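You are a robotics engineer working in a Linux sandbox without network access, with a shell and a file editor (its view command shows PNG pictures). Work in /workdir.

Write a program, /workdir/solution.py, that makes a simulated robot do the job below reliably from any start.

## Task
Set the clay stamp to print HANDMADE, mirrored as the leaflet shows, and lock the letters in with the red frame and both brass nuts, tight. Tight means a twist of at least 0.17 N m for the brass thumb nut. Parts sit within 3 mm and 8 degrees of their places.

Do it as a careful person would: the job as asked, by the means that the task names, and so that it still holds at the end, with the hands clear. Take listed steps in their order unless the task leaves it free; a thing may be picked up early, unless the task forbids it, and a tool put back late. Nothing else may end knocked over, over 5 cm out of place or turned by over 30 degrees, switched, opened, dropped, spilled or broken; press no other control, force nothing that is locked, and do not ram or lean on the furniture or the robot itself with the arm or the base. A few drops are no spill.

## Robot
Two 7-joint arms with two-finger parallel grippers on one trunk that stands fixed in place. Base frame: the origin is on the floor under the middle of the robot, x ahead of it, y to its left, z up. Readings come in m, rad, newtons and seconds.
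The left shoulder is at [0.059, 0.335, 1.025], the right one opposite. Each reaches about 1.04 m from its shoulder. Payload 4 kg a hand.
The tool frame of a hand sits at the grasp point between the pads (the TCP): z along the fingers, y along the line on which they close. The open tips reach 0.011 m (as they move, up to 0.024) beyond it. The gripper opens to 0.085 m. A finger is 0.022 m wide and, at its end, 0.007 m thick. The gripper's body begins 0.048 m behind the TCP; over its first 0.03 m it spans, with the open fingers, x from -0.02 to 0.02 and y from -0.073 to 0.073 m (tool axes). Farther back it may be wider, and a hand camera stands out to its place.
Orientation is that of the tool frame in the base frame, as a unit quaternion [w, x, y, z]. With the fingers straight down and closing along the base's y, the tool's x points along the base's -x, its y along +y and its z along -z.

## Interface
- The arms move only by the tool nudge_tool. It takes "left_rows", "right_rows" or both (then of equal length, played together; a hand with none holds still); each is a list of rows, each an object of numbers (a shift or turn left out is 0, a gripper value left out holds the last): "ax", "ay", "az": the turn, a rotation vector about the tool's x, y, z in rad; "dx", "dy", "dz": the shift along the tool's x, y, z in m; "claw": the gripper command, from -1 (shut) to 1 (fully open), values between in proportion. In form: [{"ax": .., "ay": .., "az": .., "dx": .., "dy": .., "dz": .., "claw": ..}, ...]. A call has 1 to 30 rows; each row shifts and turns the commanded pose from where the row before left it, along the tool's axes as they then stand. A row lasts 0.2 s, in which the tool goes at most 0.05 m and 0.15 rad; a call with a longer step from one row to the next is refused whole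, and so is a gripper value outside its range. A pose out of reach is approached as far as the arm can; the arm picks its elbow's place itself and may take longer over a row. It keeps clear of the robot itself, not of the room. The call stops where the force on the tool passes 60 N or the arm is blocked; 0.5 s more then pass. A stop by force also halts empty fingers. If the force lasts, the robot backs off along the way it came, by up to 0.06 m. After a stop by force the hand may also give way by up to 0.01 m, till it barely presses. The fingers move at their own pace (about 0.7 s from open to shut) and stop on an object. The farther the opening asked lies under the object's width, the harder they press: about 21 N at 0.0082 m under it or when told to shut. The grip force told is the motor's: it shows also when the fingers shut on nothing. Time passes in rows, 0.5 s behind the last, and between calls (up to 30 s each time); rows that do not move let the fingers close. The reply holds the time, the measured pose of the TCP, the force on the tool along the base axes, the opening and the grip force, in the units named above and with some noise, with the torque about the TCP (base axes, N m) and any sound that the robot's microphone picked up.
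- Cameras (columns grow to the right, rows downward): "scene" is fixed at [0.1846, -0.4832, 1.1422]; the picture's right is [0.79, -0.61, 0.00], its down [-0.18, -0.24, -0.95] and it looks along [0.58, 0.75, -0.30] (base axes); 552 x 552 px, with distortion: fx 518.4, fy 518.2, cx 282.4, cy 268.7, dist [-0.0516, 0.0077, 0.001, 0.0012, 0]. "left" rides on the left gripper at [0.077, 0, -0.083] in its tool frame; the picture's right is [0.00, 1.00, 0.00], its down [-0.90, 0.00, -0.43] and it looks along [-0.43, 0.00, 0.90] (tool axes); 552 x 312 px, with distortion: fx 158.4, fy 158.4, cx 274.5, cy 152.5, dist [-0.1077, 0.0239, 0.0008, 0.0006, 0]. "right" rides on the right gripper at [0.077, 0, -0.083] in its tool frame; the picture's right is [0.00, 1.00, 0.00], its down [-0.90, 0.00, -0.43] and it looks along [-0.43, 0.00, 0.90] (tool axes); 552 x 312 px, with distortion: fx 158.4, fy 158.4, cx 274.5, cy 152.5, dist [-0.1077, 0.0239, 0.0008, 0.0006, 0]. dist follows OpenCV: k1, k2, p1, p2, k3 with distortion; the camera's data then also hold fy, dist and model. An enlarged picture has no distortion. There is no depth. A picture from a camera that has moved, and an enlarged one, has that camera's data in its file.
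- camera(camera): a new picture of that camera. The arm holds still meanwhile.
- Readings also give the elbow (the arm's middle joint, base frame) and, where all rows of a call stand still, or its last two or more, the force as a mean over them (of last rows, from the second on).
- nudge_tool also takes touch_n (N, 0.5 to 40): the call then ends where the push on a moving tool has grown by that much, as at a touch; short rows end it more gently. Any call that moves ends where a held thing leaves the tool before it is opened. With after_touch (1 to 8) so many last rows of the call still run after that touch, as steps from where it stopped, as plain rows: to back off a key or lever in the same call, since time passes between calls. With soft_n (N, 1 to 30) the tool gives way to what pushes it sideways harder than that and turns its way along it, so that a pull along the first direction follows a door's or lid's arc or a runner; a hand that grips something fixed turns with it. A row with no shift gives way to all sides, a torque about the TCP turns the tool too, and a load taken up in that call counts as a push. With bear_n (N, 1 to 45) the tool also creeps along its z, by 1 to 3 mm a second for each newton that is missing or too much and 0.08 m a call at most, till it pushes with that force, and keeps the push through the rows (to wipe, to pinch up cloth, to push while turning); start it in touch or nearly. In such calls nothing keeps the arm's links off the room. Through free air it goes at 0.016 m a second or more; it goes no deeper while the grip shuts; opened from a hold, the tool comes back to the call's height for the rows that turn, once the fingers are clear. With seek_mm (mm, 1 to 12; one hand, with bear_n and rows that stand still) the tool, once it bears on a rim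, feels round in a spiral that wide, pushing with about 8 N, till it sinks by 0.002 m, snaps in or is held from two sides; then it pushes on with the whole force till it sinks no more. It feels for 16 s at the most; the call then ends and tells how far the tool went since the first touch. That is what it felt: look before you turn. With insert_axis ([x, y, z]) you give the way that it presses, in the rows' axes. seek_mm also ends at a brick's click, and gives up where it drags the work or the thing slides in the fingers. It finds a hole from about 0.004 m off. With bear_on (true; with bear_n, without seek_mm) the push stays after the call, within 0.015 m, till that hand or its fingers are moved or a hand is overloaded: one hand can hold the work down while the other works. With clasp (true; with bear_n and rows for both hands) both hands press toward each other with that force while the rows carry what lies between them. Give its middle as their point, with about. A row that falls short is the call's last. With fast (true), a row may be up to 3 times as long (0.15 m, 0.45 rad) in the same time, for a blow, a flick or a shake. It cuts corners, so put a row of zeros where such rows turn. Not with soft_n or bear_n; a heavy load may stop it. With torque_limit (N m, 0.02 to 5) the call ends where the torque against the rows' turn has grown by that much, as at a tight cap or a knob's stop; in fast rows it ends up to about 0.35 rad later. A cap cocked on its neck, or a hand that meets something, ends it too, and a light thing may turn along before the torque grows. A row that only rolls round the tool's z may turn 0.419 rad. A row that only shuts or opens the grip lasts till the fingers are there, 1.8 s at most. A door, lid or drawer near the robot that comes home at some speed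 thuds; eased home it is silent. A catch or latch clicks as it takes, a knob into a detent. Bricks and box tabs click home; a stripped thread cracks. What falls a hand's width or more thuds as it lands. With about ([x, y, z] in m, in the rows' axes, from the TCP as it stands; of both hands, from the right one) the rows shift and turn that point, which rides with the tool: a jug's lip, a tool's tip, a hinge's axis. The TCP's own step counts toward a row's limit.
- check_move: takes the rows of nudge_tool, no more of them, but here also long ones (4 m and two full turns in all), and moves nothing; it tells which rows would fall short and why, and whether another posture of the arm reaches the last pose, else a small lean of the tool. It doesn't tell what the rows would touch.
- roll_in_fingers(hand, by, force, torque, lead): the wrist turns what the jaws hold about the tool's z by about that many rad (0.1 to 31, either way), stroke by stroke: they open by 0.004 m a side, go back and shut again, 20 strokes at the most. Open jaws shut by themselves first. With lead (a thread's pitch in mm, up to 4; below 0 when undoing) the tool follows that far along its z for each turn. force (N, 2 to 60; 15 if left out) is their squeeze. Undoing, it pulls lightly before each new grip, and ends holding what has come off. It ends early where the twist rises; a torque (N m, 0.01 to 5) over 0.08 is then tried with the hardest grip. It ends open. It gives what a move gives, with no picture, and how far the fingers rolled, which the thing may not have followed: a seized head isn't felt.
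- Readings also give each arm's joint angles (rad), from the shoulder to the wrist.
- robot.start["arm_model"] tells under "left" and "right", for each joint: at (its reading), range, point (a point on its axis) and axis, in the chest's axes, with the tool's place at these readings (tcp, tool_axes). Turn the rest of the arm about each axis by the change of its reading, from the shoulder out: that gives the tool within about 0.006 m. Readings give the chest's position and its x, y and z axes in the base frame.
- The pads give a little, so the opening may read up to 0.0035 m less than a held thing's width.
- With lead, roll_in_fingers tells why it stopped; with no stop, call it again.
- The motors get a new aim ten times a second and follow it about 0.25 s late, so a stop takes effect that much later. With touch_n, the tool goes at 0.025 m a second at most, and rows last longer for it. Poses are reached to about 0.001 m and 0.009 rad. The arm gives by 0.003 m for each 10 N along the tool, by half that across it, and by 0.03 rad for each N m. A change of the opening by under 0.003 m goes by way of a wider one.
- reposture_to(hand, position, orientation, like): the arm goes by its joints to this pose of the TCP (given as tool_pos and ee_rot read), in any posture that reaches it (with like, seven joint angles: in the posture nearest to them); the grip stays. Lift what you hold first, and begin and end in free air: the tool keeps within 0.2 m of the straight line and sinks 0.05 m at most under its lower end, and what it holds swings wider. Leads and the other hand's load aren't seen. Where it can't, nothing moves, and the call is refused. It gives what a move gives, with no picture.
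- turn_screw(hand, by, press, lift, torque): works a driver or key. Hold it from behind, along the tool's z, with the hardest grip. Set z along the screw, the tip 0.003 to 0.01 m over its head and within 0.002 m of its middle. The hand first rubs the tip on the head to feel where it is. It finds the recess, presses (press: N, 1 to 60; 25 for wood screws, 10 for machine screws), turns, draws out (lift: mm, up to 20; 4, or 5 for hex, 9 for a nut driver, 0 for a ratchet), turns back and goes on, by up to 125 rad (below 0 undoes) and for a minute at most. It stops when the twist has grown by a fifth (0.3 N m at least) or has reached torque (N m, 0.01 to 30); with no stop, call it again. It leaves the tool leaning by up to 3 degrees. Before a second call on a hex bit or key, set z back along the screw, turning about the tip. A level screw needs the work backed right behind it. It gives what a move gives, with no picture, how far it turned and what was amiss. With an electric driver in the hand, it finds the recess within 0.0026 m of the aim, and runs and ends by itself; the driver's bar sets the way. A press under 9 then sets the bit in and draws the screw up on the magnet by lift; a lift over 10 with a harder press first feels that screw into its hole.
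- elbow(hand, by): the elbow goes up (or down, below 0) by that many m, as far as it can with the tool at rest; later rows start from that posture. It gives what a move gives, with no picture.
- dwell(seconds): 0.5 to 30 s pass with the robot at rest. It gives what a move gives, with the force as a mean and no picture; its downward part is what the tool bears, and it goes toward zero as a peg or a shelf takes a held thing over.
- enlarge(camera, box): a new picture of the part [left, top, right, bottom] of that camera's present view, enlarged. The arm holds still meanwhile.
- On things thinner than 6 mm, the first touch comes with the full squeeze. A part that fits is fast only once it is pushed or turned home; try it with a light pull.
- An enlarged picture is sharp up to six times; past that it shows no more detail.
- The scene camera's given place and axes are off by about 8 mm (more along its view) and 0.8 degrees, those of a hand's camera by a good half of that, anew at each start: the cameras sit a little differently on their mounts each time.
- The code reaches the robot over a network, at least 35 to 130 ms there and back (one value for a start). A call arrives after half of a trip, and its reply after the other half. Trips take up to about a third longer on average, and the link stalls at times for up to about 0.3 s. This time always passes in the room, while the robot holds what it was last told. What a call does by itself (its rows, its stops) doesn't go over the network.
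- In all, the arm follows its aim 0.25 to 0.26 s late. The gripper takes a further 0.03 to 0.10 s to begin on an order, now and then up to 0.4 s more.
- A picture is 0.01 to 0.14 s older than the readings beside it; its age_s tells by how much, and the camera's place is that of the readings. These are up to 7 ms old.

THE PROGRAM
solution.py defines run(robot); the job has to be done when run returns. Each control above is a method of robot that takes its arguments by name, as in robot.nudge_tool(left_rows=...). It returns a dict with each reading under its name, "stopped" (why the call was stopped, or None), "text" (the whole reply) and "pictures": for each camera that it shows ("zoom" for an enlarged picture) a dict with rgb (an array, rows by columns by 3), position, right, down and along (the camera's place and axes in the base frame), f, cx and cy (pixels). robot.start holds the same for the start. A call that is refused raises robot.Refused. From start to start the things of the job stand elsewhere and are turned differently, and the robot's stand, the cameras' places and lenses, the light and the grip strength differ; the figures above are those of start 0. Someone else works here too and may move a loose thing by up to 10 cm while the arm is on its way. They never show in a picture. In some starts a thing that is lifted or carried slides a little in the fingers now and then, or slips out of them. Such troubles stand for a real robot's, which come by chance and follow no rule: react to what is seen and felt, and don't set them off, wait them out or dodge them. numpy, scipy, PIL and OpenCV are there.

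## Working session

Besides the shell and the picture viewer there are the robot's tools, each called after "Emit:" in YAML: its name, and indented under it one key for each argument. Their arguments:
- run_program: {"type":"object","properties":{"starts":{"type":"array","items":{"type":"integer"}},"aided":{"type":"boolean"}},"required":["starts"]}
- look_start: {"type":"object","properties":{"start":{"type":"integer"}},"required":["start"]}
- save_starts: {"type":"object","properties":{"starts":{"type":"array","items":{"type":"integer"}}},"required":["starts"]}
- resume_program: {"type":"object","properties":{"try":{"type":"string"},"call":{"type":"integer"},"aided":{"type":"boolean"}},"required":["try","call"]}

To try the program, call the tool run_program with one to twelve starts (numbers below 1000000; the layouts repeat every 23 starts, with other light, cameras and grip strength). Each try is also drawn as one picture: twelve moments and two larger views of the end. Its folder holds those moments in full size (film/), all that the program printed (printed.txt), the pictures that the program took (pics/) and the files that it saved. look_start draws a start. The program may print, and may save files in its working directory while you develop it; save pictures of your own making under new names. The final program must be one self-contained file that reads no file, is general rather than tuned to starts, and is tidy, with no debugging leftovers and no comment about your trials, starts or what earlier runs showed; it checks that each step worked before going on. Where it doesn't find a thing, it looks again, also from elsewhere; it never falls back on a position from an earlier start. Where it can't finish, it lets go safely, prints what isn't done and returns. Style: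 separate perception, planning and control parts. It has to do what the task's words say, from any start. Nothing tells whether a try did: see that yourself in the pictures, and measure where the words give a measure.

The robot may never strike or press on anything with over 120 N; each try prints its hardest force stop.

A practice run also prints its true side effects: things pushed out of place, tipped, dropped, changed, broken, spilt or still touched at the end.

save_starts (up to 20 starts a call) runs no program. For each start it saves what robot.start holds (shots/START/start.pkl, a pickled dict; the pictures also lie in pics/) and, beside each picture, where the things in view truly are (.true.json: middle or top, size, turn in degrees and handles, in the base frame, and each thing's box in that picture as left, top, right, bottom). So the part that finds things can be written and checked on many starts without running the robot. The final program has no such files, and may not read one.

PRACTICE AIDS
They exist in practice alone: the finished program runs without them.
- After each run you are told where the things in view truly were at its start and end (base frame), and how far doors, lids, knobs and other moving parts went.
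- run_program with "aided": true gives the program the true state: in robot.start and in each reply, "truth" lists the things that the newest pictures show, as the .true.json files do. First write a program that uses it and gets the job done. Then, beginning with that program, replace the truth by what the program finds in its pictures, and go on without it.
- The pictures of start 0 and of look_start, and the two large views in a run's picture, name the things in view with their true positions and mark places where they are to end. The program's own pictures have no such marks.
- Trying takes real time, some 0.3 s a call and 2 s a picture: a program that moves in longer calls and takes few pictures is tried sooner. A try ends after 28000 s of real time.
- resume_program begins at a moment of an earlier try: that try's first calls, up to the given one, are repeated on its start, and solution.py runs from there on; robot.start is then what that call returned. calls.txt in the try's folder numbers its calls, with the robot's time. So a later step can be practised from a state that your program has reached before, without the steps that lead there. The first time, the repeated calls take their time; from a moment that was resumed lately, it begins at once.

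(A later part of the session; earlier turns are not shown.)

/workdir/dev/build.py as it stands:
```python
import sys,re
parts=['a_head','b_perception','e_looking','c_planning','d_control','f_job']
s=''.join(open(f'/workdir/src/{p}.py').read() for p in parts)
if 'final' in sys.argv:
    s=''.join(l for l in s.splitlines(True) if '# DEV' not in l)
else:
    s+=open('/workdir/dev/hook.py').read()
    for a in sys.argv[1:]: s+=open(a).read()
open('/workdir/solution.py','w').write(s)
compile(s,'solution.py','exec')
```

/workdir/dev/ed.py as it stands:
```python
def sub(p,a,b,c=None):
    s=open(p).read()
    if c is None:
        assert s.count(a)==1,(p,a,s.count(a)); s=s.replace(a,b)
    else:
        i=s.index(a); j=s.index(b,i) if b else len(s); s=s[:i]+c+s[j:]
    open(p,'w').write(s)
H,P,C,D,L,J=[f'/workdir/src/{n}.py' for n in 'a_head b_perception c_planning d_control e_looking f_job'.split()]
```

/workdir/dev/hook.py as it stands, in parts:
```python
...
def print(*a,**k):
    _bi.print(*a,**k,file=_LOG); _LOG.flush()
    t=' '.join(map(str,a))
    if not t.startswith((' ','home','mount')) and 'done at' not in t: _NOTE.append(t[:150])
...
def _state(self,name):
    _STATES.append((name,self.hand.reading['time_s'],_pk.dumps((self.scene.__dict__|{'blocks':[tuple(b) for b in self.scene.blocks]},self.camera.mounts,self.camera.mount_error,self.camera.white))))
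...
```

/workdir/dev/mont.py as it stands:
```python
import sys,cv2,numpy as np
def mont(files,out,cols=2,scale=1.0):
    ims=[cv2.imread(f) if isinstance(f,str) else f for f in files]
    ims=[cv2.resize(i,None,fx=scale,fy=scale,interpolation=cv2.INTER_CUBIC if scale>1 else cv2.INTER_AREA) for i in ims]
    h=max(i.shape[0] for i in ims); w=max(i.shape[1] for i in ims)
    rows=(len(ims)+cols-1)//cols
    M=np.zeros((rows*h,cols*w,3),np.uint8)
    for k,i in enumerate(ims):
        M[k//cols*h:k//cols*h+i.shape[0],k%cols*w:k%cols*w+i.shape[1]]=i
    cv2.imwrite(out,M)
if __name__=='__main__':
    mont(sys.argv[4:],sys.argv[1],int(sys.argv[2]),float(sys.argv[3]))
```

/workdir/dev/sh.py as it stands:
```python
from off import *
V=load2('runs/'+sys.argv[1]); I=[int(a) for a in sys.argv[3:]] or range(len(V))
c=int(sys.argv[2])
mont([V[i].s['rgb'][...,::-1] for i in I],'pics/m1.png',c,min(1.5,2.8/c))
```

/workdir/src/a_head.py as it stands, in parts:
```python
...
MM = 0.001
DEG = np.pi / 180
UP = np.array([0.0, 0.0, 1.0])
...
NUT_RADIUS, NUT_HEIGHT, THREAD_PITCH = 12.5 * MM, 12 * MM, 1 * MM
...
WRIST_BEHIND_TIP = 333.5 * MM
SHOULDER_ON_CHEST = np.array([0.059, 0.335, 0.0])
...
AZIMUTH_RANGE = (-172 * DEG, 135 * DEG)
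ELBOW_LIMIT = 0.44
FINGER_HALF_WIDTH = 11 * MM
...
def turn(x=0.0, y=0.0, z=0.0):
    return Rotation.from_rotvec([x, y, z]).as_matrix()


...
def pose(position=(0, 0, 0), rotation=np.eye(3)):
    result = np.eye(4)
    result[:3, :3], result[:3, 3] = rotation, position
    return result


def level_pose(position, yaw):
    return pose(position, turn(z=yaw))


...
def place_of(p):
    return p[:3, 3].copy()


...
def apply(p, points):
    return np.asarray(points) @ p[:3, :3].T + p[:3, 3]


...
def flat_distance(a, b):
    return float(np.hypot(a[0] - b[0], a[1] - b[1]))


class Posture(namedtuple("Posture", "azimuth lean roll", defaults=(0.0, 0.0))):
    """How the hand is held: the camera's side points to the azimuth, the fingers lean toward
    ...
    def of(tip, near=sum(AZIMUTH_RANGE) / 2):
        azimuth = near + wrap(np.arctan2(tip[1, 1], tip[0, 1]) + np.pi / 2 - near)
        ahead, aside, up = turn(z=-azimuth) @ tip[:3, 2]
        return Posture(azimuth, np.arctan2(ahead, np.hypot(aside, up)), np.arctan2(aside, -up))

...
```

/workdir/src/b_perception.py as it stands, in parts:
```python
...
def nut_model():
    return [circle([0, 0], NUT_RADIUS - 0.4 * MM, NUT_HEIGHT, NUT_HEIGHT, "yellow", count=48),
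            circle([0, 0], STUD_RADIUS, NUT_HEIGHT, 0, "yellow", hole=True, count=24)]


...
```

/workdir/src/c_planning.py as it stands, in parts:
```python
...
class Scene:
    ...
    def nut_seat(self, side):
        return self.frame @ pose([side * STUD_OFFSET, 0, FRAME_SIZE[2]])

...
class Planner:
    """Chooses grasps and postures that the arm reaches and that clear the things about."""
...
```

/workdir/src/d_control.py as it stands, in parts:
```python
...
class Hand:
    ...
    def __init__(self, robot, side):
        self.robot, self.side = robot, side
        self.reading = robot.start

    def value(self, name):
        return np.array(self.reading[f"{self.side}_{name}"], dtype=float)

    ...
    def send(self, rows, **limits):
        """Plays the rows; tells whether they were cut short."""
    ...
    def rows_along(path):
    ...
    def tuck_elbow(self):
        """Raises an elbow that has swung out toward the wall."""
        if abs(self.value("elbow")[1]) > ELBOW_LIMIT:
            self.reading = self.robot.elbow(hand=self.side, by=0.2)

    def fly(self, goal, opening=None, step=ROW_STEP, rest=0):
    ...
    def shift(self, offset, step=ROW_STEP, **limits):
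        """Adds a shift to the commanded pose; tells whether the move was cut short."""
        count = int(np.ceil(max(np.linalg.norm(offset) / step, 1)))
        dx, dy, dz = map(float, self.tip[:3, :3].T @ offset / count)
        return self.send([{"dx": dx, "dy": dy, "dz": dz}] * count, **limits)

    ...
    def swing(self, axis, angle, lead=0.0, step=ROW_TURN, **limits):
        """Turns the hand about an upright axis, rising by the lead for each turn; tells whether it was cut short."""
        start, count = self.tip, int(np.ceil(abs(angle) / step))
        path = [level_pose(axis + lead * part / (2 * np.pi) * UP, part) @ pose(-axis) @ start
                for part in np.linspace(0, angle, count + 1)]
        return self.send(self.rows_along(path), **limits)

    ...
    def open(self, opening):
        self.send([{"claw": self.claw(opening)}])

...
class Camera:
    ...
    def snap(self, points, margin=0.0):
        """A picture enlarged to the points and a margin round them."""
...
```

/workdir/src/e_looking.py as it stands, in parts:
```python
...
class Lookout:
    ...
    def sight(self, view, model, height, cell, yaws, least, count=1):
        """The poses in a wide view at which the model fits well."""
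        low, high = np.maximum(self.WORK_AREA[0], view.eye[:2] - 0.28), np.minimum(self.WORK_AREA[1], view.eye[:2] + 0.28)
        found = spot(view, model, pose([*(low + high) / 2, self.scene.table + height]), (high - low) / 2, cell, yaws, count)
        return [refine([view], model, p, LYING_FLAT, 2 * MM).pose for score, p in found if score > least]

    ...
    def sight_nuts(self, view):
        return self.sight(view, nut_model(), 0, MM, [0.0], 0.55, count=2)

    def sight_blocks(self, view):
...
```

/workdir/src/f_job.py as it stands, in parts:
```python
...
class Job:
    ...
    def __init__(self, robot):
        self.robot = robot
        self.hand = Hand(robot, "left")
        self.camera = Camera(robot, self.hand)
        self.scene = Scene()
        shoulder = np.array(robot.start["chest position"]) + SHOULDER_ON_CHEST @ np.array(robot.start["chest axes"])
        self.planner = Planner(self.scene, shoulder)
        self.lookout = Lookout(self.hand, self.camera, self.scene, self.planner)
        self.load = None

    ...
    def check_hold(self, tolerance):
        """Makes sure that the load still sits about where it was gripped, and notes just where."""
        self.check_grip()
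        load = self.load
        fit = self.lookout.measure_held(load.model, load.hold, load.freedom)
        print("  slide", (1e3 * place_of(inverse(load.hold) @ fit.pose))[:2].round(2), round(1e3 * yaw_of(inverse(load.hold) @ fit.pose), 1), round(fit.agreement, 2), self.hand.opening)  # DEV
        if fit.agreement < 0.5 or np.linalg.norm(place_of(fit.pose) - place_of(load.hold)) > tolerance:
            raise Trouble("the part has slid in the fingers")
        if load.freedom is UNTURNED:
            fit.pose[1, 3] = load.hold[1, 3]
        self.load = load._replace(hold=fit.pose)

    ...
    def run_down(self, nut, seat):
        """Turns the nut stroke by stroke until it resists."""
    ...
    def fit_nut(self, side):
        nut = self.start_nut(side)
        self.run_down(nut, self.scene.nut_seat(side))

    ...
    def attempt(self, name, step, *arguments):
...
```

```bash
cd /workdir && cat dev/hook.py dev/kin.py dev/off.py; ls dev; cat runs/020_start9/log.txt | tail -50; cat runs/021_start9/log.txt | tail -40
```

```text
import pickle as _pk, traceback as _tb, builtins as _bi, inspect as _ins
_LOG=open('log.txt','w'); _NOTE=[]
def print(*a,**k):
    _bi.print(*a,**k,file=_LOG); _LOG.flush()
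    t=' '.join(map(str,a))
    if not t.startswith((' ','home','mount')) and 'done at' not in t: _NOTE.append(t[:150])
_SHOTS=[]; _snap=Camera.snap; _run=run; _JOB=[]; _ji=Job.__init__
def _snap2(self,*a,**k):
    rob=self.robot
    class W:
        def enlarge(s,**kw):
            r=rob.enlarge(**kw); s.r=r; return r
    self.robot=w=W()
    try: v=_snap(self,*a,**k)
    finally: self.robot=rob
    z=dict(w.r['pictures']['zoom']); z['rgb']=cv2.imencode('.png',z['rgb'])[1]
    tag=_ins.currentframe().f_back.f_code.co_name
    _bi.print(f"   [{len(_SHOTS)} {tag} {self.hand.reading['time_s']}]",file=_LOG)
    _SHOTS.append(dict(z,tag=tag,tip=self.hand.tip,opening=self.hand.opening,t=self.hand.reading['time_s'],error=self.mount_error,white=self.white,truth=w.r.get('truth')))
    return v
Camera.snap=_snap2
def _ji2(self,robot): _ji(self,robot); _JOB.append(self)
Job.__init__=_ji2
_STATES=[]; _att=Job.attempt
def _state(self,name):
    _STATES.append((name,self.hand.reading['time_s'],_pk.dumps((self.scene.__dict__|{'blocks':[tuple(b) for b in self.scene.blocks]},self.camera.mounts,self.camera.mount_error,self.camera.white))))
def _att2(self,name,*a):
    _state(self,name); return _att(self,name,*a)
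Job.attempt=_att2
_send=Hand.send; _EL=[0,0]
def _send2(self,rows,**k):
    r=_send(self,rows,**k)
    if self.side=='left': _EL.append(self.value('elbow')[1])
    return r
Hand.send=_send2
def _main(robot): _run(robot)
def run(robot):
    np.set_printoptions(suppress=True,linewidth=200)
    try: _main(robot)
    except Exception: print(_tb.format_exc()); _NOTE.append(_tb.format_exc()[-200:])
    if _JOB: _state(_JOB[0],'end')
    _pk.dump(_SHOTS,open('shots.pkl','wb')); _pk.dump(_STATES,open('states.pkl','wb'))
    _bi.print(' | '.join(_NOTE[-6:]),'elbow',max(_EL[5:]+[0]))
from off import *
M=pickle.load(open('/workdir/shots/4/start.pkl','rb'))['arm_model']['left']
def fk(q):
    T=np.eye(4); pts=[]
    for p,a,q0,qq in zip(M['point'],M['axis'],M['at'],q):
        p=np.array(p); a=np.array(a)/np.linalg.norm(a); R=turn(*(a*(qq-q0)))
        pts.append(apply(T,p)+[0,0,1.0247])
        T=T@pose(p-R@p,R)
    t=T@pose(M['tcp'],np.array(M['tool_axes']).T); t[2,3]+=1.0247
    return t@pose([0,0,.024]),np.array(pts)
def ik(tip,q0,up=1.0):
    def f(q):
        t,p=fk(q)
        return np.r_[(place_of(t)-place_of(tip))*100,rotation_vector(t[:3,:3]@tip[:3,:3].T)*30,up*q[2]*.3]
    r=least_squares(f,q0); return r.x,np.abs(r.fun[:6]).max()
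if __name__=='__main__':
    for P,az,le in [((.40,.28,1.05),-90,0),((.40,.28,1.05),0,0),((.36,.28,1.08),-60,0),((.45,.25,1.0),-60,0),((.58,0,.76),-185,0),((.58,.25,.76),-185,0),((.58,0,.76),100,25),((.63,.25,.76),100,25),((.63,.25,.76),130,25),((.75,0,.76),-90,25),((.7,.32,.76),-90,25),((.6,.1,.76),0,60),((.6,.1,.76),-90,60),((.6,.1,.76),90,60),((.6,.1,.76),0,-30),((.6,.1,.76),-90,-30),((.6,.1,.76),90,-30)]:
        q=np.array([0,.5,0,1.4,0,1.2,0.])
        for t in np.linspace(0,1,8): q,e=ik(Posture(az*t*DEG,le*t*DEG).at(P),q)
        print(P,az,le,q,round(e,3),fk(q)[1][3])
import sys,pickle,time
sys.path.insert(0,'/workdir/dev')
from mont import mont
for f in ('a_head','b_perception'): exec(open(f'/workdir/src/{f}.py').read())
np.set_printoptions(linewidth=200,suppress=True,precision=2)
def load(run):
    S,tr=pickle.load(open(run+'/shots.pkl','rb')); w=white_of(S[1])
    V=[View(s,gripper_boxes(s['tip'],s['opening']),np.eye(4),w) for s in S]
    for v,s in zip(V,S): v.s=s
    return V,tr
def draw(v,items,k=2):
    im=cv2.resize(v.s['rgb'][...,::-1],None,fx=k,fy=k,interpolation=cv2.INTER_CUBIC)
    for model,p in items:
        for o in model:
            P,_=silhouette(o,p,v.eye); s=v.sees(P)
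            for q,ok in zip((v.project(P)+.5)*k-.5,s):
                if abs(q).max()<1e4: cv2.circle(im,tuple(q.round().astype(int)),1,(0,255,0) if ok else (255,0,0),-1)
    return im
def tw(p): return np.r_[place_of(p),rotation_vector(p[:3,:3])]*1e3
def tp(t,z): return level_pose(np.r_[t['centre'][:2],z],t['yaw']*DEG)
def err(p,q): return np.r_[(place_of(p)-place_of(q))*1e3,wrap(yaw_of(p)-yaw_of(q))/DEG]
def load2(run):
    S=pickle.load(open(run+'/shots.pkl','rb')); V=[]
    for s in S:
        s['rgb']=cv2.imdecode(s['rgb'],1)
        v=View(s,gripper_boxes(s['tip'],s['opening']),s['error'],s['white']); v.s=s; V.append(v)
    return V
_tail.py
base.py
build.py
calib1.py
calib2.py
calib3.py
collect.py
ed.py
hook.py
kin.py
look1.py
look2.py
m0.npy
m1.npy
m2.npy
mont.py
off.py
postest.py
reach.py
res.py
sh.py
t1.py
t2.py
t3.py
t4.py
t5.py
t6.py
t7.py
t8.py
t9.py
x1.py
   [0 inspect_frame 311.1]
   [1 inspect_frame 312.5]
  frame [0.8542 0.1051 0.7531] [ -0.09  -0.33 -82.21] 0.31 0.98 629
  rail [-82.2  -0.   18. ] [0.55739643 0.06596251 0.75097098]
   [2 measure_held 324.1]
  slide [-0.35  0.42] 1.3 0.98 0.0114
   [3 inspect_frame 340.4]
   [4 inspect_frame 342.0]
  frame [0.5583 0.0652 0.7509] [0.1  0.15 2.23] 0.18 1.0 601
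   [5 measure_row 346.8]
   [6 measure_row 348.4]
  row 0.44 0.78 0.96 237 [0.   0.08 0.  ] 2.4
  grasp [2.2 2.5 0. ]
   [7 measure_held 357.9]
  slide [-0.69  0.16] -3.1 0.97 0.042
   [8 measure_held 366.0]
  slide [-0.16 -0.05] 1.7 0.84 0.042
   [9 fit_frame 376.4]
  hover True [ 0.1 -0.2 25.3 -0.8 -1.2  2.2]
  down [ 0.1 -0.3  9.5 -0.8 -1.2  2.2] [ 0.5  0.1 -1.6]
   [10 fit_frame 379.0]
  press {'seek_mm': 1.5}  it sank and bears again, or is held from two  [-0.0017, -0.0003, -0.0004] 0.7536 [ 0.5 -0.7  0.7]
  down [ 0.4 -1.8  1.9  8.8 -0.5 20.8] [-0.5  0.7 -0.6]
   [11 inspect_frame 395.1]
   [12 inspect_frame 396.7]
  frame [0.7481 0.1114 0.7526] [ -0.34  -0.08 -80.12] 0.33 0.8 507
frame: done at 397 s
   [0 find_nut 408.9]
  nut [ 0.7198 -0.122   0.74  ] 0.98 1.0
   [1 measure_held 415.4]
  slide [ 0.25 -0.43] -0.0 0.61 0.025
   [2 look_at_stud 418.6]
  end [ 7.1 -1.1  0. ] -78.1 0.07 0.01 1
   [3 wide_view 420.5]
   [4 wide_view 423.7]
   [5 wide_view 427.8]
   [6 wide_view 432.0]
   [7 wide_view 436.5]
   [8 look_at_stud 440.3]
  end [-0.7  3.   0. ] -177.71 0.76 1.0 75
   [9 measure_held 440.3]
  slide [-0.43 -0.45] 0.0 0.66 0.0246
   [10 start_nut 446.8]
  on [ 0.4  0.3 -6.8  0.7  3.4 -3.7]
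  strokes [   0.  134. -171.]
nut: the fingers missed the nut
Traceback (most recent call last):
  File "solution.py", line 1552, in run
    try: _main(robot)
         ~~~~~^^^^^^^
  File "solution.py", line 1567, in _main
    job.attempt("nut",job.fit_nut,1)
    ~~~~~~~~~~~^^^^^^^^^^^^^^^^^^^^^
  File "solution.py", line 1541, in _att2
    _state(self,name); return _att(self,name,*a)
                              ~~~~^^^^^^^^^^^^^^
  File "solution.py", line 1493, in attempt
    step(*arguments)
    ~~~~^^^^^^^^^^^^
  File "solution.py", line 1474, in fit_nut
    self.run_down(nut, self.scene.nut_seat(side))
    ~~~~~~~~~~~~~^^^^^^^^^^^^^^^^^^^^^^^^^^^^^^^^
  File "solution.py", line 1463, in run_down
    raise Trouble("the fingers missed the nut")
<run_path>.Trouble: the fingers missed the nut
```

View /workdir/start0/pics/000_scene.png

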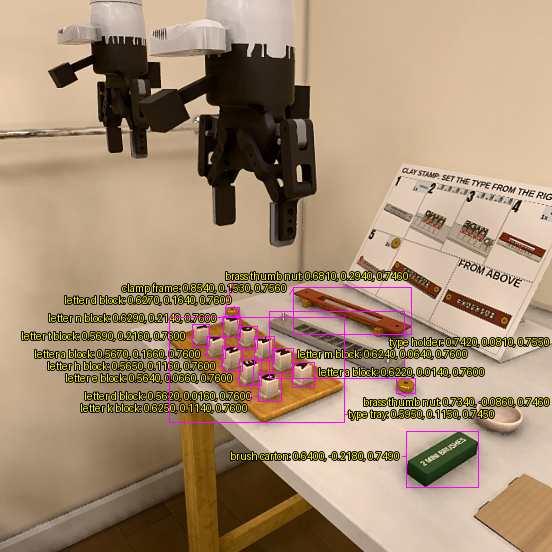

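```bash
cd /workdir && cat > /tmp/e.py <<'EOF'
import sys; sys.path.insert(0,'dev')
from ed import *
sub(D,'''        """Raises an elbow that has swung out toward the wall."""
        if abs(self.value("elbow")[1]) > ELBOW_LIMIT:
            self.reading = self.robot.elbow(hand=self.side, by=0.2)
''','''        """Raises an elbow that has swung out toward the wall or in toward the trunk."""
        elbow, wrist = self.value("elbow"), apply(self.tip, [0, 0, -WRIST_BEHIND_TIP])
        inward = np.cross(wrist - self.shoulder, UP)
        if elbow[1] > ELBOW_LIMIT or (elbow - self.shoulder) @ inward > ELBOW_SWING * np.linalg.norm(inward):
            self.reading = self.robot.elbow(hand=self.side, by=0.2)
            print("   tuck", elbow, self.value("elbow"), self.reading["time_s"], self.reading["stopped"])  # DEV
''')
sub(D,'''        self.reading = robot.start
''','''        self.reading = robot.start
        self.shoulder = np.array(robot.start["chest position"]) + SHOULDER_ON_CHEST @ np.array(robot.start["chest axes"])
''')
sub(J,'''        shoulder = np.array(robot.start["chest position"]) + SHOULDER_ON_CHEST @ np.array(robot.start["chest axes"])
        self.planner = Planner(self.scene, shoulder)
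''','''        self.planner = Planner(self.scene, self.hand.shoulder)
''')
sub(H,'ELBOW_LIMIT = 0.44','ELBOW_LIMIT, ELBOW_SWING = 0.44, 0.12')
EOF
python3 /tmp/e.py; cat > /tmp/code.py <<'EOF'
STOP_AT_TROUBLE=True
job.attempt("frame",job.fit_frame)
job.attempt("nut",job.fit_nut,1)
nut=scene.nut_seat(1)
for k in range(3):
    st=hand.swing(place_of(nut),-8*DEG,THREAD_PITCH,step=1*DEG,torque_limit=0.2)
    print("tight",st,hand.reading["text"])
hand.open(0.04)
hand.shift(0.05*UP)
camera.snap(place_of(nut),0.04)
job.attempt("nut2",job.fit_nut,-1)
nut=scene.nut_seat(-1)
for k in range(3):
    st=hand.swing(place_of(nut),-8*DEG,THREAD_PITCH,step=1*DEG,torque_limit=0.2)
    print("tight",st,hand.reading["text"])
hand.open(0.04)
hand.shift(0.05*UP)
camera.snap(place_of(nut),0.04)
EOF
python3 dev/res.py 019_start9 end /tmp/code.py
```

```text
call 254 of 254 ('end', 306.5)
```

Emit:
resume_program:
  try: "019_start9"
  call: 254

```text
start 9: the program ran to its end; ended at 693 s after 244 calls; force stops 0; side effects: bs nut0 is still touched; picture: runs/022_start9/film.png
truly, at the start (base frame, m): type holder middle [0.751, 0.113, 0.755], turned -82.0 degrees; letter h block middle [0.57, 0.107, 0.76], turned -85.0 degrees; letter a block middle [0.568, 0.157, 0.76], turned -92.0 degrees; letter n block middle [0.626, 0.209, 0.76], turned -86.0 degrees; letter d block middle [0.574, 0.007, 0.76], turned 96.0 degrees; letter m block middle [0.632, 0.059, 0.76], turned -90.0 degrees; letter a block middle [0.634, 0.009, 0.76], turned -83.0 degrees; letter d block middle [0.628, 0.159, 0.76], turned 89.0 degrees; letter e block middle [0.572, 0.057, 0.76], turned -91.0 degrees; clamp frame middle [0.854, 0.105, 0.756], turned -82.0 degrees; brass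 thumb nut middle [0.65, 0.291, 0.746], turned -103.0 degrees; brass thumb nut middle [0.72, -0.122, 0.746], turned -68.0 degrees; letter t block middle [0.566, 0.207, 0.76], turned -93.0 degrees; letter k block middle [0.63, 0.109, 0.76], turned -84.0 degrees; type tray middle [0.6, 0.108, 0.745], turned -88.0 degrees; brush carton middle [0.64, -0.218, 0.749], turned -2.0 degrees
truly, at the end (base frame, m): type holder middle [0.751, 0.112, 0.755], turned -81.0 degrees; letter h block middle [0.762, 0.046, 0.763], turned -80.0 degrees; letter a block middle [0.746, 0.14, 0.763], turned -80.0 degrees; letter n block middle [0.756, 0.083, 0.763], turned -80.0 degrees; letter d block middle [0.752, 0.102, 0.763], turned -80.0 degrees; letter m block middle [0.749, 0.121, 0.763], turned -80.0 degrees; letter a block middle [0.759, 0.064, 0.763], turned -80.0 degrees; letter d block middle [0.743, 0.159, 0.763], turned -80.0 degrees; letter e block middle [0.74, 0.178, 0.763], turned -80.0 degrees; clamp frame middle [0.751, 0.111, 0.756], turned -80.0 degrees; brass thumb nut middle [0.701, 0.228, 0.809], turned -108.0 degrees; brass thumb nut middle [0.769, 0.001, 0.764], turned -92.0 degrees; letter t block middle [0.566, 0.207, 0.76], turned -93.0 degrees; letter k block middle [0.63, 0.109, 0.76], turned -84.0 degrees; type tray middle [0.6, 0.108, 0.745], turned -88.0 degrees; frame rest middle [0.854, 0.105, 0.747], turned -82.0 degrees
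truly, parts that move: brown mailer left inner wall turns from 90 (shut) to 0 (open) degrees: 0 at the start, 0 to 0 on the way, 0 at the end; brown mailer left wall top turns from 90 (shut) to 0 (open) degrees: 0 at the start, 0 to 0 on the way, 0 at the end
tight True time_s: 665.7
left_tool_pos: [0.7683, 0.0055, 0.7849]
left_ee_rot: [0.14, 0.757, -0.614, 0.173]
left_ft_force: [0.0, -0.2, 1.3]
left_wrist_ | tight True time_s: 666.7
left_tool_pos: [0.7683, 0.0056, 0.7849]
left_ee_rot: [0.141, 0.755, -0.617, 0.172]
left_ft_force: [-0.1, -0.1, 0.5]
left_wris | tight True time_s: 667.7
left_tool_pos: [0.7684, 0.0056, 0.7849]
left_ee_rot: [0.142, 0.753, -0.619, 0.171]
left_ft_force: [0.1, -0.1, 0.1]
left_wrist | nut2: the part has slid in the fingers | Traceback (most recent call last):
  File "solution.py", line 1555, in run
    try: _main(robot)
         ~~~~~^^^^^^^
  File "solution.py", line 1578 | heck_hold(2 * MM)
    ~~~~~~~~~~~~~~~^^^^^^^^
  File "solution.py", line 1291, in check_hold
    raise Trouble("the part has slid in the fingers")
<run_path>.Trouble: the part has slid in the fingers
 elbow 0.427
```

```bash
cd /workdir && cat runs/022_start9/log.txt | cut -c1-260; python3 dev/sh.py 022_start9 4
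```

```text
   [0 inspect_frame 311.1]
   [1 inspect_frame 312.5]
  frame [0.8542 0.1051 0.7531] [ -0.04  -0.25 -82.23] 0.23 0.98 631
  rail [-82.2   0.   18. ] [0.55739643 0.06596251 0.75097098]
   [2 measure_held 325.1]
  slide [-0.29  0.65] -3.7 0.97 0.0112
   tuck [0.3615 0.0326 1.0312] [0.3883 0.1429 1.2128] 332.8 None
   [3 inspect_frame 344.9]
   [4 inspect_frame 346.3]
  frame [0.5577 0.0641 0.751 ] [0.15 0.03 2.12] 0.15 1.0 600
   [5 measure_row 351.1]
   [6 measure_row 352.7]
  row 0.45 0.61 0.97 241 [0.   0.12 0.  ] 3.7
  grasp [2.1 2.5 0. ]
   [7 measure_held 362.8]
  slide [-0.33  0.17] -4.2 0.98 0.042
   [8 measure_held 370.7]
  slide [ 0.05 -0.05] -0.0 0.99 0.042
   [9 fit_frame 381.3]
  hover True [ 0.3 -0.1 26.4 -0.5 -2.   2.3]
  end [-0.4  0.8  1.5 -0.5 -2.   3.9]
   [10 inspect_frame 391.9]
   [11 inspect_frame 393.3]
  frame [0.7501 0.1121 0.7526] [ -0.09  -0.11 -80.73] 0.13 0.82 526
frame: done at 393 s
   [12 find_nut 395.5]
  nut [ 0.7196 -0.1221  0.74  ] 0.98 1.0
   [13 measure_held 402.2]
  slide [-0.03 -0.23] 0.0 0.54 0.025
   [14 look_at_stud 405.4]
  end [ 0.1 -0.5  0. ] -80.62 0.8 1.0 69
   [15 measure_held 405.4]
  slide [ 0.07 -0.42] 0.0 0.54 0.025
   [16 start_nut 414.2]
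  press {}  None 0.7742 [-1.6  1.7  4.1]
  press {'seek_mm': 1.5}  [0.0003, 0.0, -0.0046] 0.7698 [ 2.1 -2.8  4.1]
  on [  1.6   0.3  -6.2   2.2 -18.1  13.9]
  strokes [ 25.  35. -85.]
  stroke 0.33 0.0239 [-4.4  4.   0.5] [0.09 0.2  0.02] 446.5 None
  stroke 0.67 0.0239 [-4.3  4.1 -0.1] [ 0.12  0.08 -0.03] 459.5 None
  stroke 1.0 0.0241 [-0.5  2.6 -2.5] [ 0.17  0.01 -0.01] 473.4 None
  stroke 1.34 0.0239 [-2.8 -3.2  3.3] [-0.15  0.05 -0.03] 486.4 None
  stroke 1.67 0.024 [-1.6 -3.4  2.1] [-0.09  0.06 -0.02] 499.6 None
  stroke 2.0 0.024 [-3.2  2.9  0.3] [ 0.05  0.14 -0.05] 512.0 None
  stroke 2.34 0.0241 [-5.8  3.4  3.1] [ 0.05  0.   -0.04] 524.1 None
  stroke 2.67 0.024 [-1.1  1.6 -6.3] [ 0.16 -0.05  0.02] 537.1 None
  stroke 3.01 0.024 [-2.8 -2.7  1.5] [ 0.02 -0.02 -0.05] 550.0 None
  stroke 3.34 0.0239 [-2.  -2.6  0.8] [0.05 0.06 0.02] 562.1 None
  stroke 3.67 0.0239 [-2.2  2.3 -0.8] [0.04 0.   0.01] 573.9 None
  stroke 4.01 0.0237 [-5.5  2.5  2.7] [ 0.1   0.12 -0.03] 586.4 None
  stroke 4.34 0.024 [-5.   1.7  4. ] [ 0.02  0.16 -0.02] 600.9 None
  stroke 4.68 0.0242 [ 0.   0.6 -2.1] [ 0.    0.01 -0.06] 613.8 None
  stroke 5.01 0.0239 [-1.5  1.9  1.2] [-0.06 -0.03 -0.04] 626.0 None
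  stroke 5.34 0.0238 [-2.4 -1.7 -0.2] [ 0.01  0.06 -0.03] 640.2 None
  stroke 5.68 0.0237 [-1.8 -1.1  0.6] [-0.06  0.07 -0.06] 652.7 None
  stroke 5.99 0.0244 [ 2.3 -1.6  0.1] [ 0.   -0.07  0.02] 664.6 stopped in row 17 (left hand): the torque grew by the amount asked; the commanded pose is now the measured one
nut: done at 665 s
tight True time_s: 665.7
left_tool_pos: [0.7683, 0.0055, 0.7849]
left_ee_rot: [0.14, 0.757, -0.614, 0.173]
left_ft_force: [0.0, -0.2, 1.3]
left_wrist_torque: [0.02, 0.01, -0.13]
left_gripper_width: 0.0244
left_grip_force: 21.8
left_joint angles: [0.168, 1.325, -0.503, 0.534, 0.098, 1.105, 1.079]
left_elbow: [0.4638, 0.2686, 1.1313]
right_tool_pos: [0.2793, -0.1993, 1.174]
right_ee_rot: [0.0, 0.0, 1.0, 0.0]
right_ft_force: [0.7, 0.4, -0.8]
right_wrist_torque: [0.0, 0.0, 0.02]
right_gripper_width: 0.0851
right_grip_force: 0.0
right_joint angles: [-0.154, -0.147, -0.546, 1.559, -0.077, 1.709, 2.744]
right_elbow: [-0.0049, -0.3294, 1.4408]
left joints allow a turn about the tool's z of: [2.094, -4.363]
chest position: [0.0001, -0.0, 1.0248]
chest axes: [[1.0, 0.0, 0.0], [0.0, 1.0, 0.0], [0.0, 0.0, 1.0]]
stopped in row 3 (left hand): the torque grew by the amount asked; the commanded pose is now the measured one
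tight True time_s: 666.7
left_tool_pos: [0.7683, 0.0056, 0.7849]
left_ee_rot: [0.141, 0.755, -0.617, 0.172]
left_ft_force: [-0.1, -0.1, 0.5]
left_wrist_torque: [0.01, -0.03, -0.11]
left_gripper_width: 0.0244
left_grip_force: 21.6
left_joint angles: [0.169, 1.328, -0.506, 0.522, 0.098, 1.115, 1.087]
left_elbow: [0.4648, 0.2671, 1.1273]
right_tool_pos: [0.2792, -0.1992, 1.174]
right_ee_rot: [0.0, 0.0, 1.0, 0.0]
right_ft_force: [-0.4, 0.6, 0.1]
right_wrist_torque: [-0.04, 0.0, 0.02]
right_gripper_width: 0.0851
right_grip_force: 0.0
right_joint angles: [-0.154, -0.147, -0.546, 1.559, -0.077, 1.709, 2.744]
right_elbow: [-0.0049, -0.3294, 1.4408]
left joints allow a turn about the tool's z of: [2.094, -4.363]
chest position: [0.0001, -0.0, 1.0248]
chest axes: [[1.0, 0.0, 0.0], [0.0, 1.0, 0.0], [0.0, 0.0, 1.0]]
stopped in row 3 (left hand): the torque grew by the amount asked; the commanded pose is now the measured one
tight True time_s: 667.7
left_tool_pos: [0.7684, 0.0056, 0.7849]
left_ee_rot: [0.142, 0.753, -0.619, 0.171]
left_ft_force: [0.1, -0.1, 0.1]
left_wrist_torque: [-0.02, 0.01, -0.13]
left_gripper_width: 0.0244
left_grip_force: 22.2
left_joint angles: [0.169, 1.332, -0.506, 0.513, 0.098, 1.122, 1.094]
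left_elbow: [0.4637, 0.2661, 1.1279]
right_tool_pos: [0.2792, -0.1992, 1.174]
right_ee_rot: [0.0, 0.0, 1.0, 0.0]
right_ft_force: [0.0, 1.0, -0.4]
right_wrist_torque: [0.01, -0.02, 0.0]
right_gripper_width: 0.0851
right_grip_force: 0.1
right_joint angles: [-0.154, -0.147, -0.546, 1.559, -0.077, 1.709, 2.744]
right_elbow: [-0.0049, -0.3294, 1.4408]
left joints allow a turn about the tool's z of: [2.094, -4.363]
chest position: [0.0001, -0.0, 1.0248]
chest axes: [[1.0, 0.0, 0.0], [0.0, 1.0, 0.0], [0.0, 0.0, 1.0]]
stopped in row 3 (left hand): the torque grew by the amount asked; the commanded pose is now the measured one
   [17 _main 669.7]
   [18 wide_view 674.2]
   [19 find_nut 678.0]
  nut [ 0.7831 -0.0039  0.74  ] 0.33 0.28
   [20 wide_view 681.9]
   [21 find_nut 683.9]
  nut [0.6499 0.2911 0.74  ] 0.98 1.0
   [22 measure_held 689.5]
  slide [0.07 0.08] -0.0 0.58 0.0247
   [23 look_at_stud 692.5]
  end [1.2 0.9 0. ] -80.28 0.94 1.0 74
   [24 measure_held 692.5]
  slide [-0.18 -0.34] 0.0 0.46 0.0247
nut2: the part has slid in the fingers
Traceback (most recent call last):
  File "solution.py", line 1555, in run
    try: _main(robot)
         ~~~~~^^^^^^^
  File "solution.py", line 1578, in _main
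    job.attempt("nut2",job.fit_nut,-1)
    ~~~~~~~~~~~^^^^^^^^^^^^^^^^^^^^^^^
  File "solution.py", line 1544, in _att2
    _state(self,name); return _att(self,name,*a)
                              ~~~~^^^^^^^^^^^^^^
  File "solution.py", line 1496, in attempt
    step(*arguments)
    ~~~~^^^^^^^^^^^^
  File "solution.py", line 1476, in fit_nut
    nut = self.start_nut(side)
  File "solution.py", line 1441, in start_nut
    self.check_hold(2 * MM)
    ~~~~~~~~~~~~~~~^^^^^^^^
  File "solution.py", line 1291, in check_hold
    raise Trouble("the part has slid in the fingers")
<run_path>.Trouble: the part has slid in the fingers
```

View /workdir/pics/m1.png

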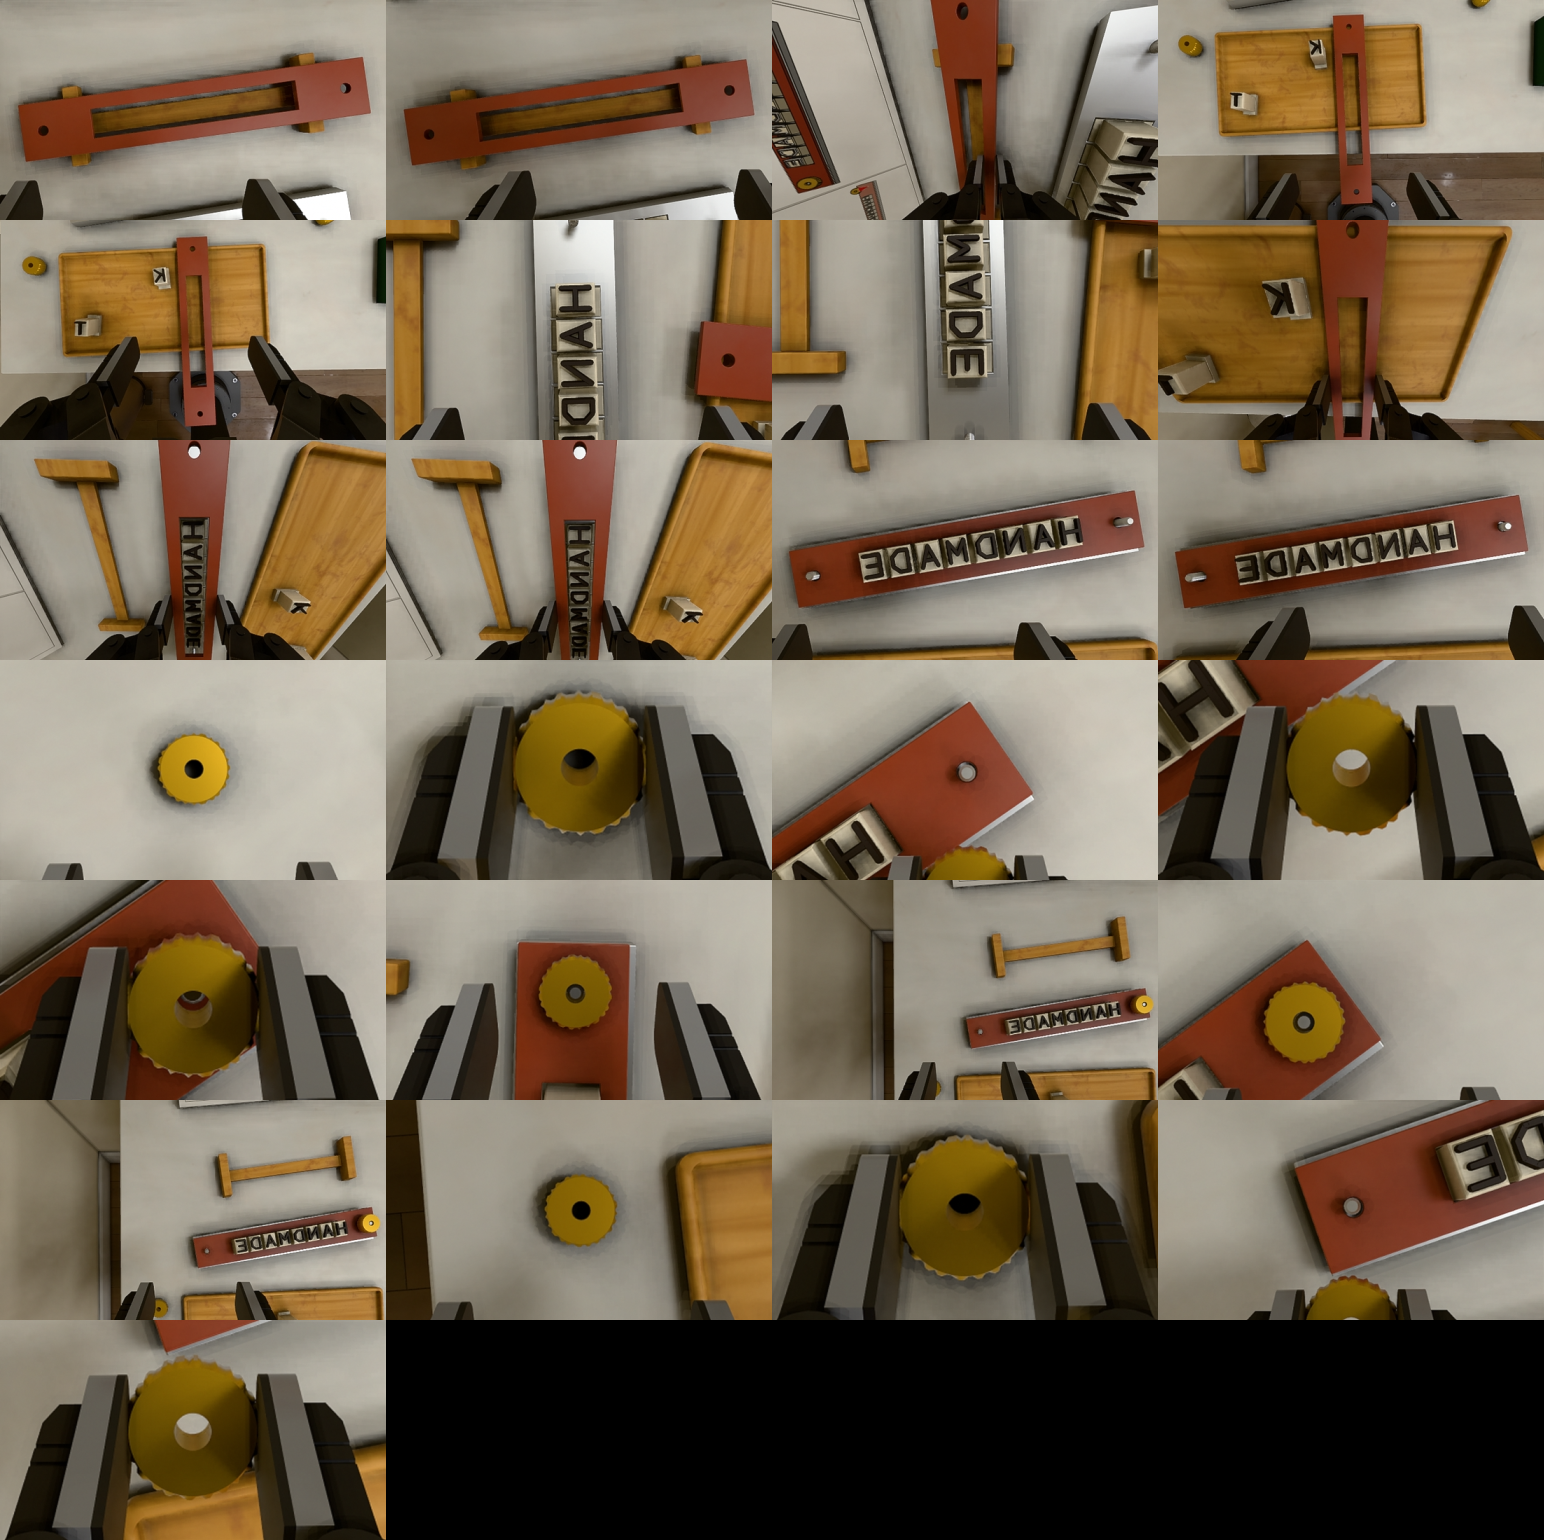

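```bash
cd /workdir && cat > /tmp/code.py <<'EOF'
STOP_AT_TROUBLE=True
print(hand.reading["text"])
axis=place_of(scene.nut_seat(1))
axis=apply(hand.tip,[0,0,0])-7*MM*np.sin(25*DEG)*turn(z=Posture.of(hand.tip).azimuth)[:,0]
def twist():
    tcp=hand.value("tool_pos")
    return (hand.value("wrist_torque")+np.cross(tcp-axis,hand.value("ft_force")))[2]
def stepper(a,n):
    for k in range(n):
        start=hand.tip
        path=[level_pose(axis,part)@pose(-axis)@start for part in (0,a)]
        hand.send(hand.rows_along(path)+[{"dx":0.0}]*3)
        print("  step",round(Posture.of(hand.tip).azimuth/DEG,2),round(twist(),3),hand.value("wrist_torque"),hand.value("ft_force"),hand.opening,hand.value("grip_force"))
camera.snap(axis,0.03)
stepper(-1*DEG,14)
print(hand.reading["text"])
camera.snap(axis,0.03)
stepper(1*DEG,14)
camera.snap(axis,0.03)
stepper(-1.5*DEG,14)
camera.snap(axis,0.03)
hand.open(0.04)
hand.shift(0.05*UP)
camera.snap(axis,0.04)
EOF
python3 dev/res.py 022_start9 nut2 /tmp/code.py; grep -n -E " 66[0-9]\.[0-9]" runs/022_start9/calls.txt | cut -c1-150
```

```text
call 477 of 498 ('nut2', 669.7)
470:470 660.6 s nudge_tool
471:471 664.6 s nudge_tool
472:472 665.7 s nudge_tool
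473:473 666.7 s nudge_tool
474:474 667.7 s nudge_tool
475:475 668.7 s nudge_tool
476:476 669.7 s nudge_tool
477:477 669.7 s enlarge
```

Emit:
resume_program:
  try: "022_start9"
  call: 471

```text
start 9: the program ran to its end; ended at 711 s after 50 calls; force stops 0; side effects: none; picture: runs/023_start9/film.png
truly, at the start (base frame, m): type holder middle [0.751, 0.113, 0.755], turned -82.0 degrees; letter h block middle [0.57, 0.107, 0.76], turned -85.0 degrees; letter a block middle [0.568, 0.157, 0.76], turned -92.0 degrees; letter n block middle [0.626, 0.209, 0.76], turned -86.0 degrees; letter d block middle [0.574, 0.007, 0.76], turned 96.0 degrees; letter m block middle [0.632, 0.059, 0.76], turned -90.0 degrees; letter a block middle [0.634, 0.009, 0.76], turned -83.0 degrees; letter d block middle [0.628, 0.159, 0.76], turned 89.0 degrees; letter e block middle [0.572, 0.057, 0.76], turned -91.0 degrees; clamp frame middle [0.854, 0.105, 0.756], turned -82.0 degrees; brass thumb nut middle [0.65, 0.291, 0.746], turned -103.0 degrees; brass thumb nut middle [0.72, -0.122, 0.746], turned -68.0 degrees; letter t block middle [0.566, 0.207, 0.76], turned -93.0 degrees; letter k block middle [0.63, 0.109, 0.76], turned -84.0 degrees; type tray middle [0.6, 0.108, 0.745], turned -88.0 degrees; brush carton middle [0.64, -0.218, 0.749], turned -2.0 degrees
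truly, at the end (base frame, m): type holder middle [0.748, 0.115, 0.755], turned -82.0 degrees; letter h block middle [0.757, 0.049, 0.763], turned -80.0 degrees; letter a block middle [0.743, 0.142, 0.763], turned -81.0 degrees; letter n block middle [0.752, 0.086, 0.763], turned -81.0 degrees; letter d block middle [0.749, 0.105, 0.763], turned -81.0 degrees; letter m block middle [0.747, 0.124, 0.763], turned -81.0 degrees; letter a block middle [0.754, 0.067, 0.763], turned -81.0 degrees; letter d block middle [0.741, 0.162, 0.763], turned -80.0 degrees; letter e block middle [0.738, 0.18, 0.763], turned -81.0 degrees; clamp frame middle [0.712, 0.102, 0.75], turned -82.0 degrees; brass thumb nut middle [0.65, 0.291, 0.746], turned -103.0 degrees; brass thumb nut middle [0.72, -0.122, 0.746], turned -68.0 degrees; frame rest middle [0.854, 0.105, 0.747], turned -82.0 degrees; letter k block middle [0.63, 0.109, 0.76], turned -84.0 degrees; type tray middle [0.6, 0.108, 0.745], turned -88.0 degrees; trinket dish middle [0.765, -0.215, 0.75], turned -90.0 degrees
truly, parts that move: brown mailer left inner wall turns from 90 (shut) to 0 (open) degrees: 0 at the start, 0 to 0 on the way, 0 at the end; brown mailer left wall top turns from 90 (shut) to 0 (open) degrees: 0 at the start, 0 to 0 on the way, 0 at the end
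time_s: 651.5
left_tool_pos: [0.7556, 0.0041, 0.7929]
left_ee_rot: [-0.016, 0.973, 0.07, 0.22]
left_ft_force: [0.9, 0.2, -0.3]
left_wrist_torque: [-0. | time_s: 670.8
left_tool_pos: [0.7545, 0.0029, 0.7928]
left_ee_rot: [0.011, 0.974, -0.048, 0.221]
left_ft_force: [0.1, 0.4, 0.0]
left_mean force: [0.33 elbow 0.1302
```

```bash
cd /workdir && cat > /tmp/e.py <<'EOF'
import sys; sys.path.insert(0,'dev')
from ed import *
sub(J,'if fit.agreement < 0.5 or np.linalg','if fit.agreement < 0.35 or np.linalg')
sub(L,'''        return self.sight(view, nut_model(), 0, MM, [0.0], 0.55, count=2)
''','''        nuts = self.sight(view, nut_model(), 0, MM, [0.0], 0.55, count=2)
        fitted = [place_of(self.scene.nut_seat(side)) for side in self.scene.nuts_on]
        return [nut for nut in nuts if all(flat_distance(place_of(nut), seat) > 0.035 for seat in fitted)]
''')
sub(J,'''        self.run_down(nut, self.scene.nut_seat(side))
''','''        self.run_down(nut, self.scene.nut_seat(side))
        self.scene.nuts_on.add(side)
        return nut
''')
EOF
python3 /tmp/e.py; cat > /tmp/code.py <<'EOF'
STOP_AT_TROUBLE=True
job.attempt("frame",job.fit_frame)
def twist():
    tcp=hand.value("tool_pos")
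    return (hand.value("wrist_torque")+np.cross(tcp-axis,hand.value("ft_force")))[2]
def stepper(a,n):
    for k in range(n):
        start=hand.tip
        path=[level_pose(axis,part)@pose(-axis)@start for part in (0,a)]
        hand.send(hand.rows_along(path)+[{"dx":0.0}]*3)
        print("  step",round(Posture.of(hand.tip).azimuth/DEG,2),round(twist(),3),hand.value("wrist_torque"),hand.value("ft_force"),hand.opening,hand.value("grip_force"))
for side in (-1,1):
    axis=place_of(job.fit_nut(side))
    camera.snap(axis,0.03)
    stepper(-1*DEG,14)
    print(' ',hand.reading["text"])
    camera.snap(axis,0.03)
    stepper(1*DEG,14)
    camera.snap(axis,0.03)
    stepper(-1.5*DEG,14)
    camera.snap(axis,0.03)
    hand.open(0.04)
    hand.shift(0.05*UP)
    camera.snap(axis,0.04)
    _state(job,'x')
EOF
python3 dev/res.py 019_start9 end /tmp/code.py
```

```text
call 254 of 254 ('end', 306.5)
```

Emit:
resume_program:
  try: "019_start9"
  call: 254

```text
start 9: the program ran to its end; ended at 1013 s after 444 calls; force stops 0; side effects: none; picture: runs/024_start9/film.png
truly, at the start (base frame, m): type holder middle [0.751, 0.113, 0.755], turned -82.0 degrees; letter h block middle [0.57, 0.107, 0.76], turned -85.0 degrees; letter a block middle [0.568, 0.157, 0.76], turned -92.0 degrees; letter n block middle [0.626, 0.209, 0.76], turned -86.0 degrees; letter d block middle [0.574, 0.007, 0.76], turned 96.0 degrees; letter m block middle [0.632, 0.059, 0.76], turned -90.0 degrees; letter a block middle [0.634, 0.009, 0.76], turned -83.0 degrees; letter d block middle [0.628, 0.159, 0.76], turned 89.0 degrees; letter e block middle [0.572, 0.057, 0.76], turned -91.0 degrees; clamp frame middle [0.854, 0.105, 0.756], turned -82.0 degrees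; brass thumb nut middle [0.65, 0.291, 0.746], turned -103.0 degrees; brass thumb nut middle [0.72, -0.122, 0.746], turned -68.0 degrees; letter t block middle [0.566, 0.207, 0.76], turned -93.0 degrees; letter k block middle [0.63, 0.109, 0.76], turned -84.0 degrees; type tray middle [0.6, 0.108, 0.745], turned -88.0 degrees; brush carton middle [0.64, -0.218, 0.749], turned -2.0 degrees
truly, at the end (base frame, m): type holder middle [0.749, 0.113, 0.755], turned -82.0 degrees; letter h block middle [0.759, 0.047, 0.763], turned -82.0 degrees; letter a block middle [0.745, 0.141, 0.763], turned -82.0 degrees; letter n block middle [0.753, 0.085, 0.763], turned -81.0 degrees; letter d block middle [0.75, 0.103, 0.763], turned -82.0 degrees; letter m block middle [0.748, 0.123, 0.763], turned -81.0 degrees; letter a block middle [0.756, 0.066, 0.763], turned -81.0 degrees; letter d block middle [0.742, 0.16, 0.763], turned -82.0 degrees; letter e block middle [0.739, 0.179, 0.763], turned -82.0 degrees; clamp frame middle [0.749, 0.113, 0.756], turned -82.0 degrees; brass thumb nut middle [0.765, 0.002, 0.764], turned -149.0 degrees; brass thumb nut middle [0.733, 0.224, 0.764], turned -65.0 degrees; frame rest middle [0.854, 0.105, 0.747], turned -82.0 degrees; letter k block middle [0.63, 0.109, 0.76], turned -84.0 degrees; type tray middle [0.6, 0.108, 0.745], turned -88.0 degrees; trinket dish middle [0.765, -0.215, 0.75], turned -90.0 degrees
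truly, parts that move: brown mailer left inner wall turns from 90 (shut) to 0 (open) degrees: 0 at the start, 0 to 0 on the way, 0 at the end; brown mailer left wall top turns from 90 (shut) to 0 (open) degrees: 0 at the start, 0 to 0 on the way, 0 at the end
 elbow 0.4369
```

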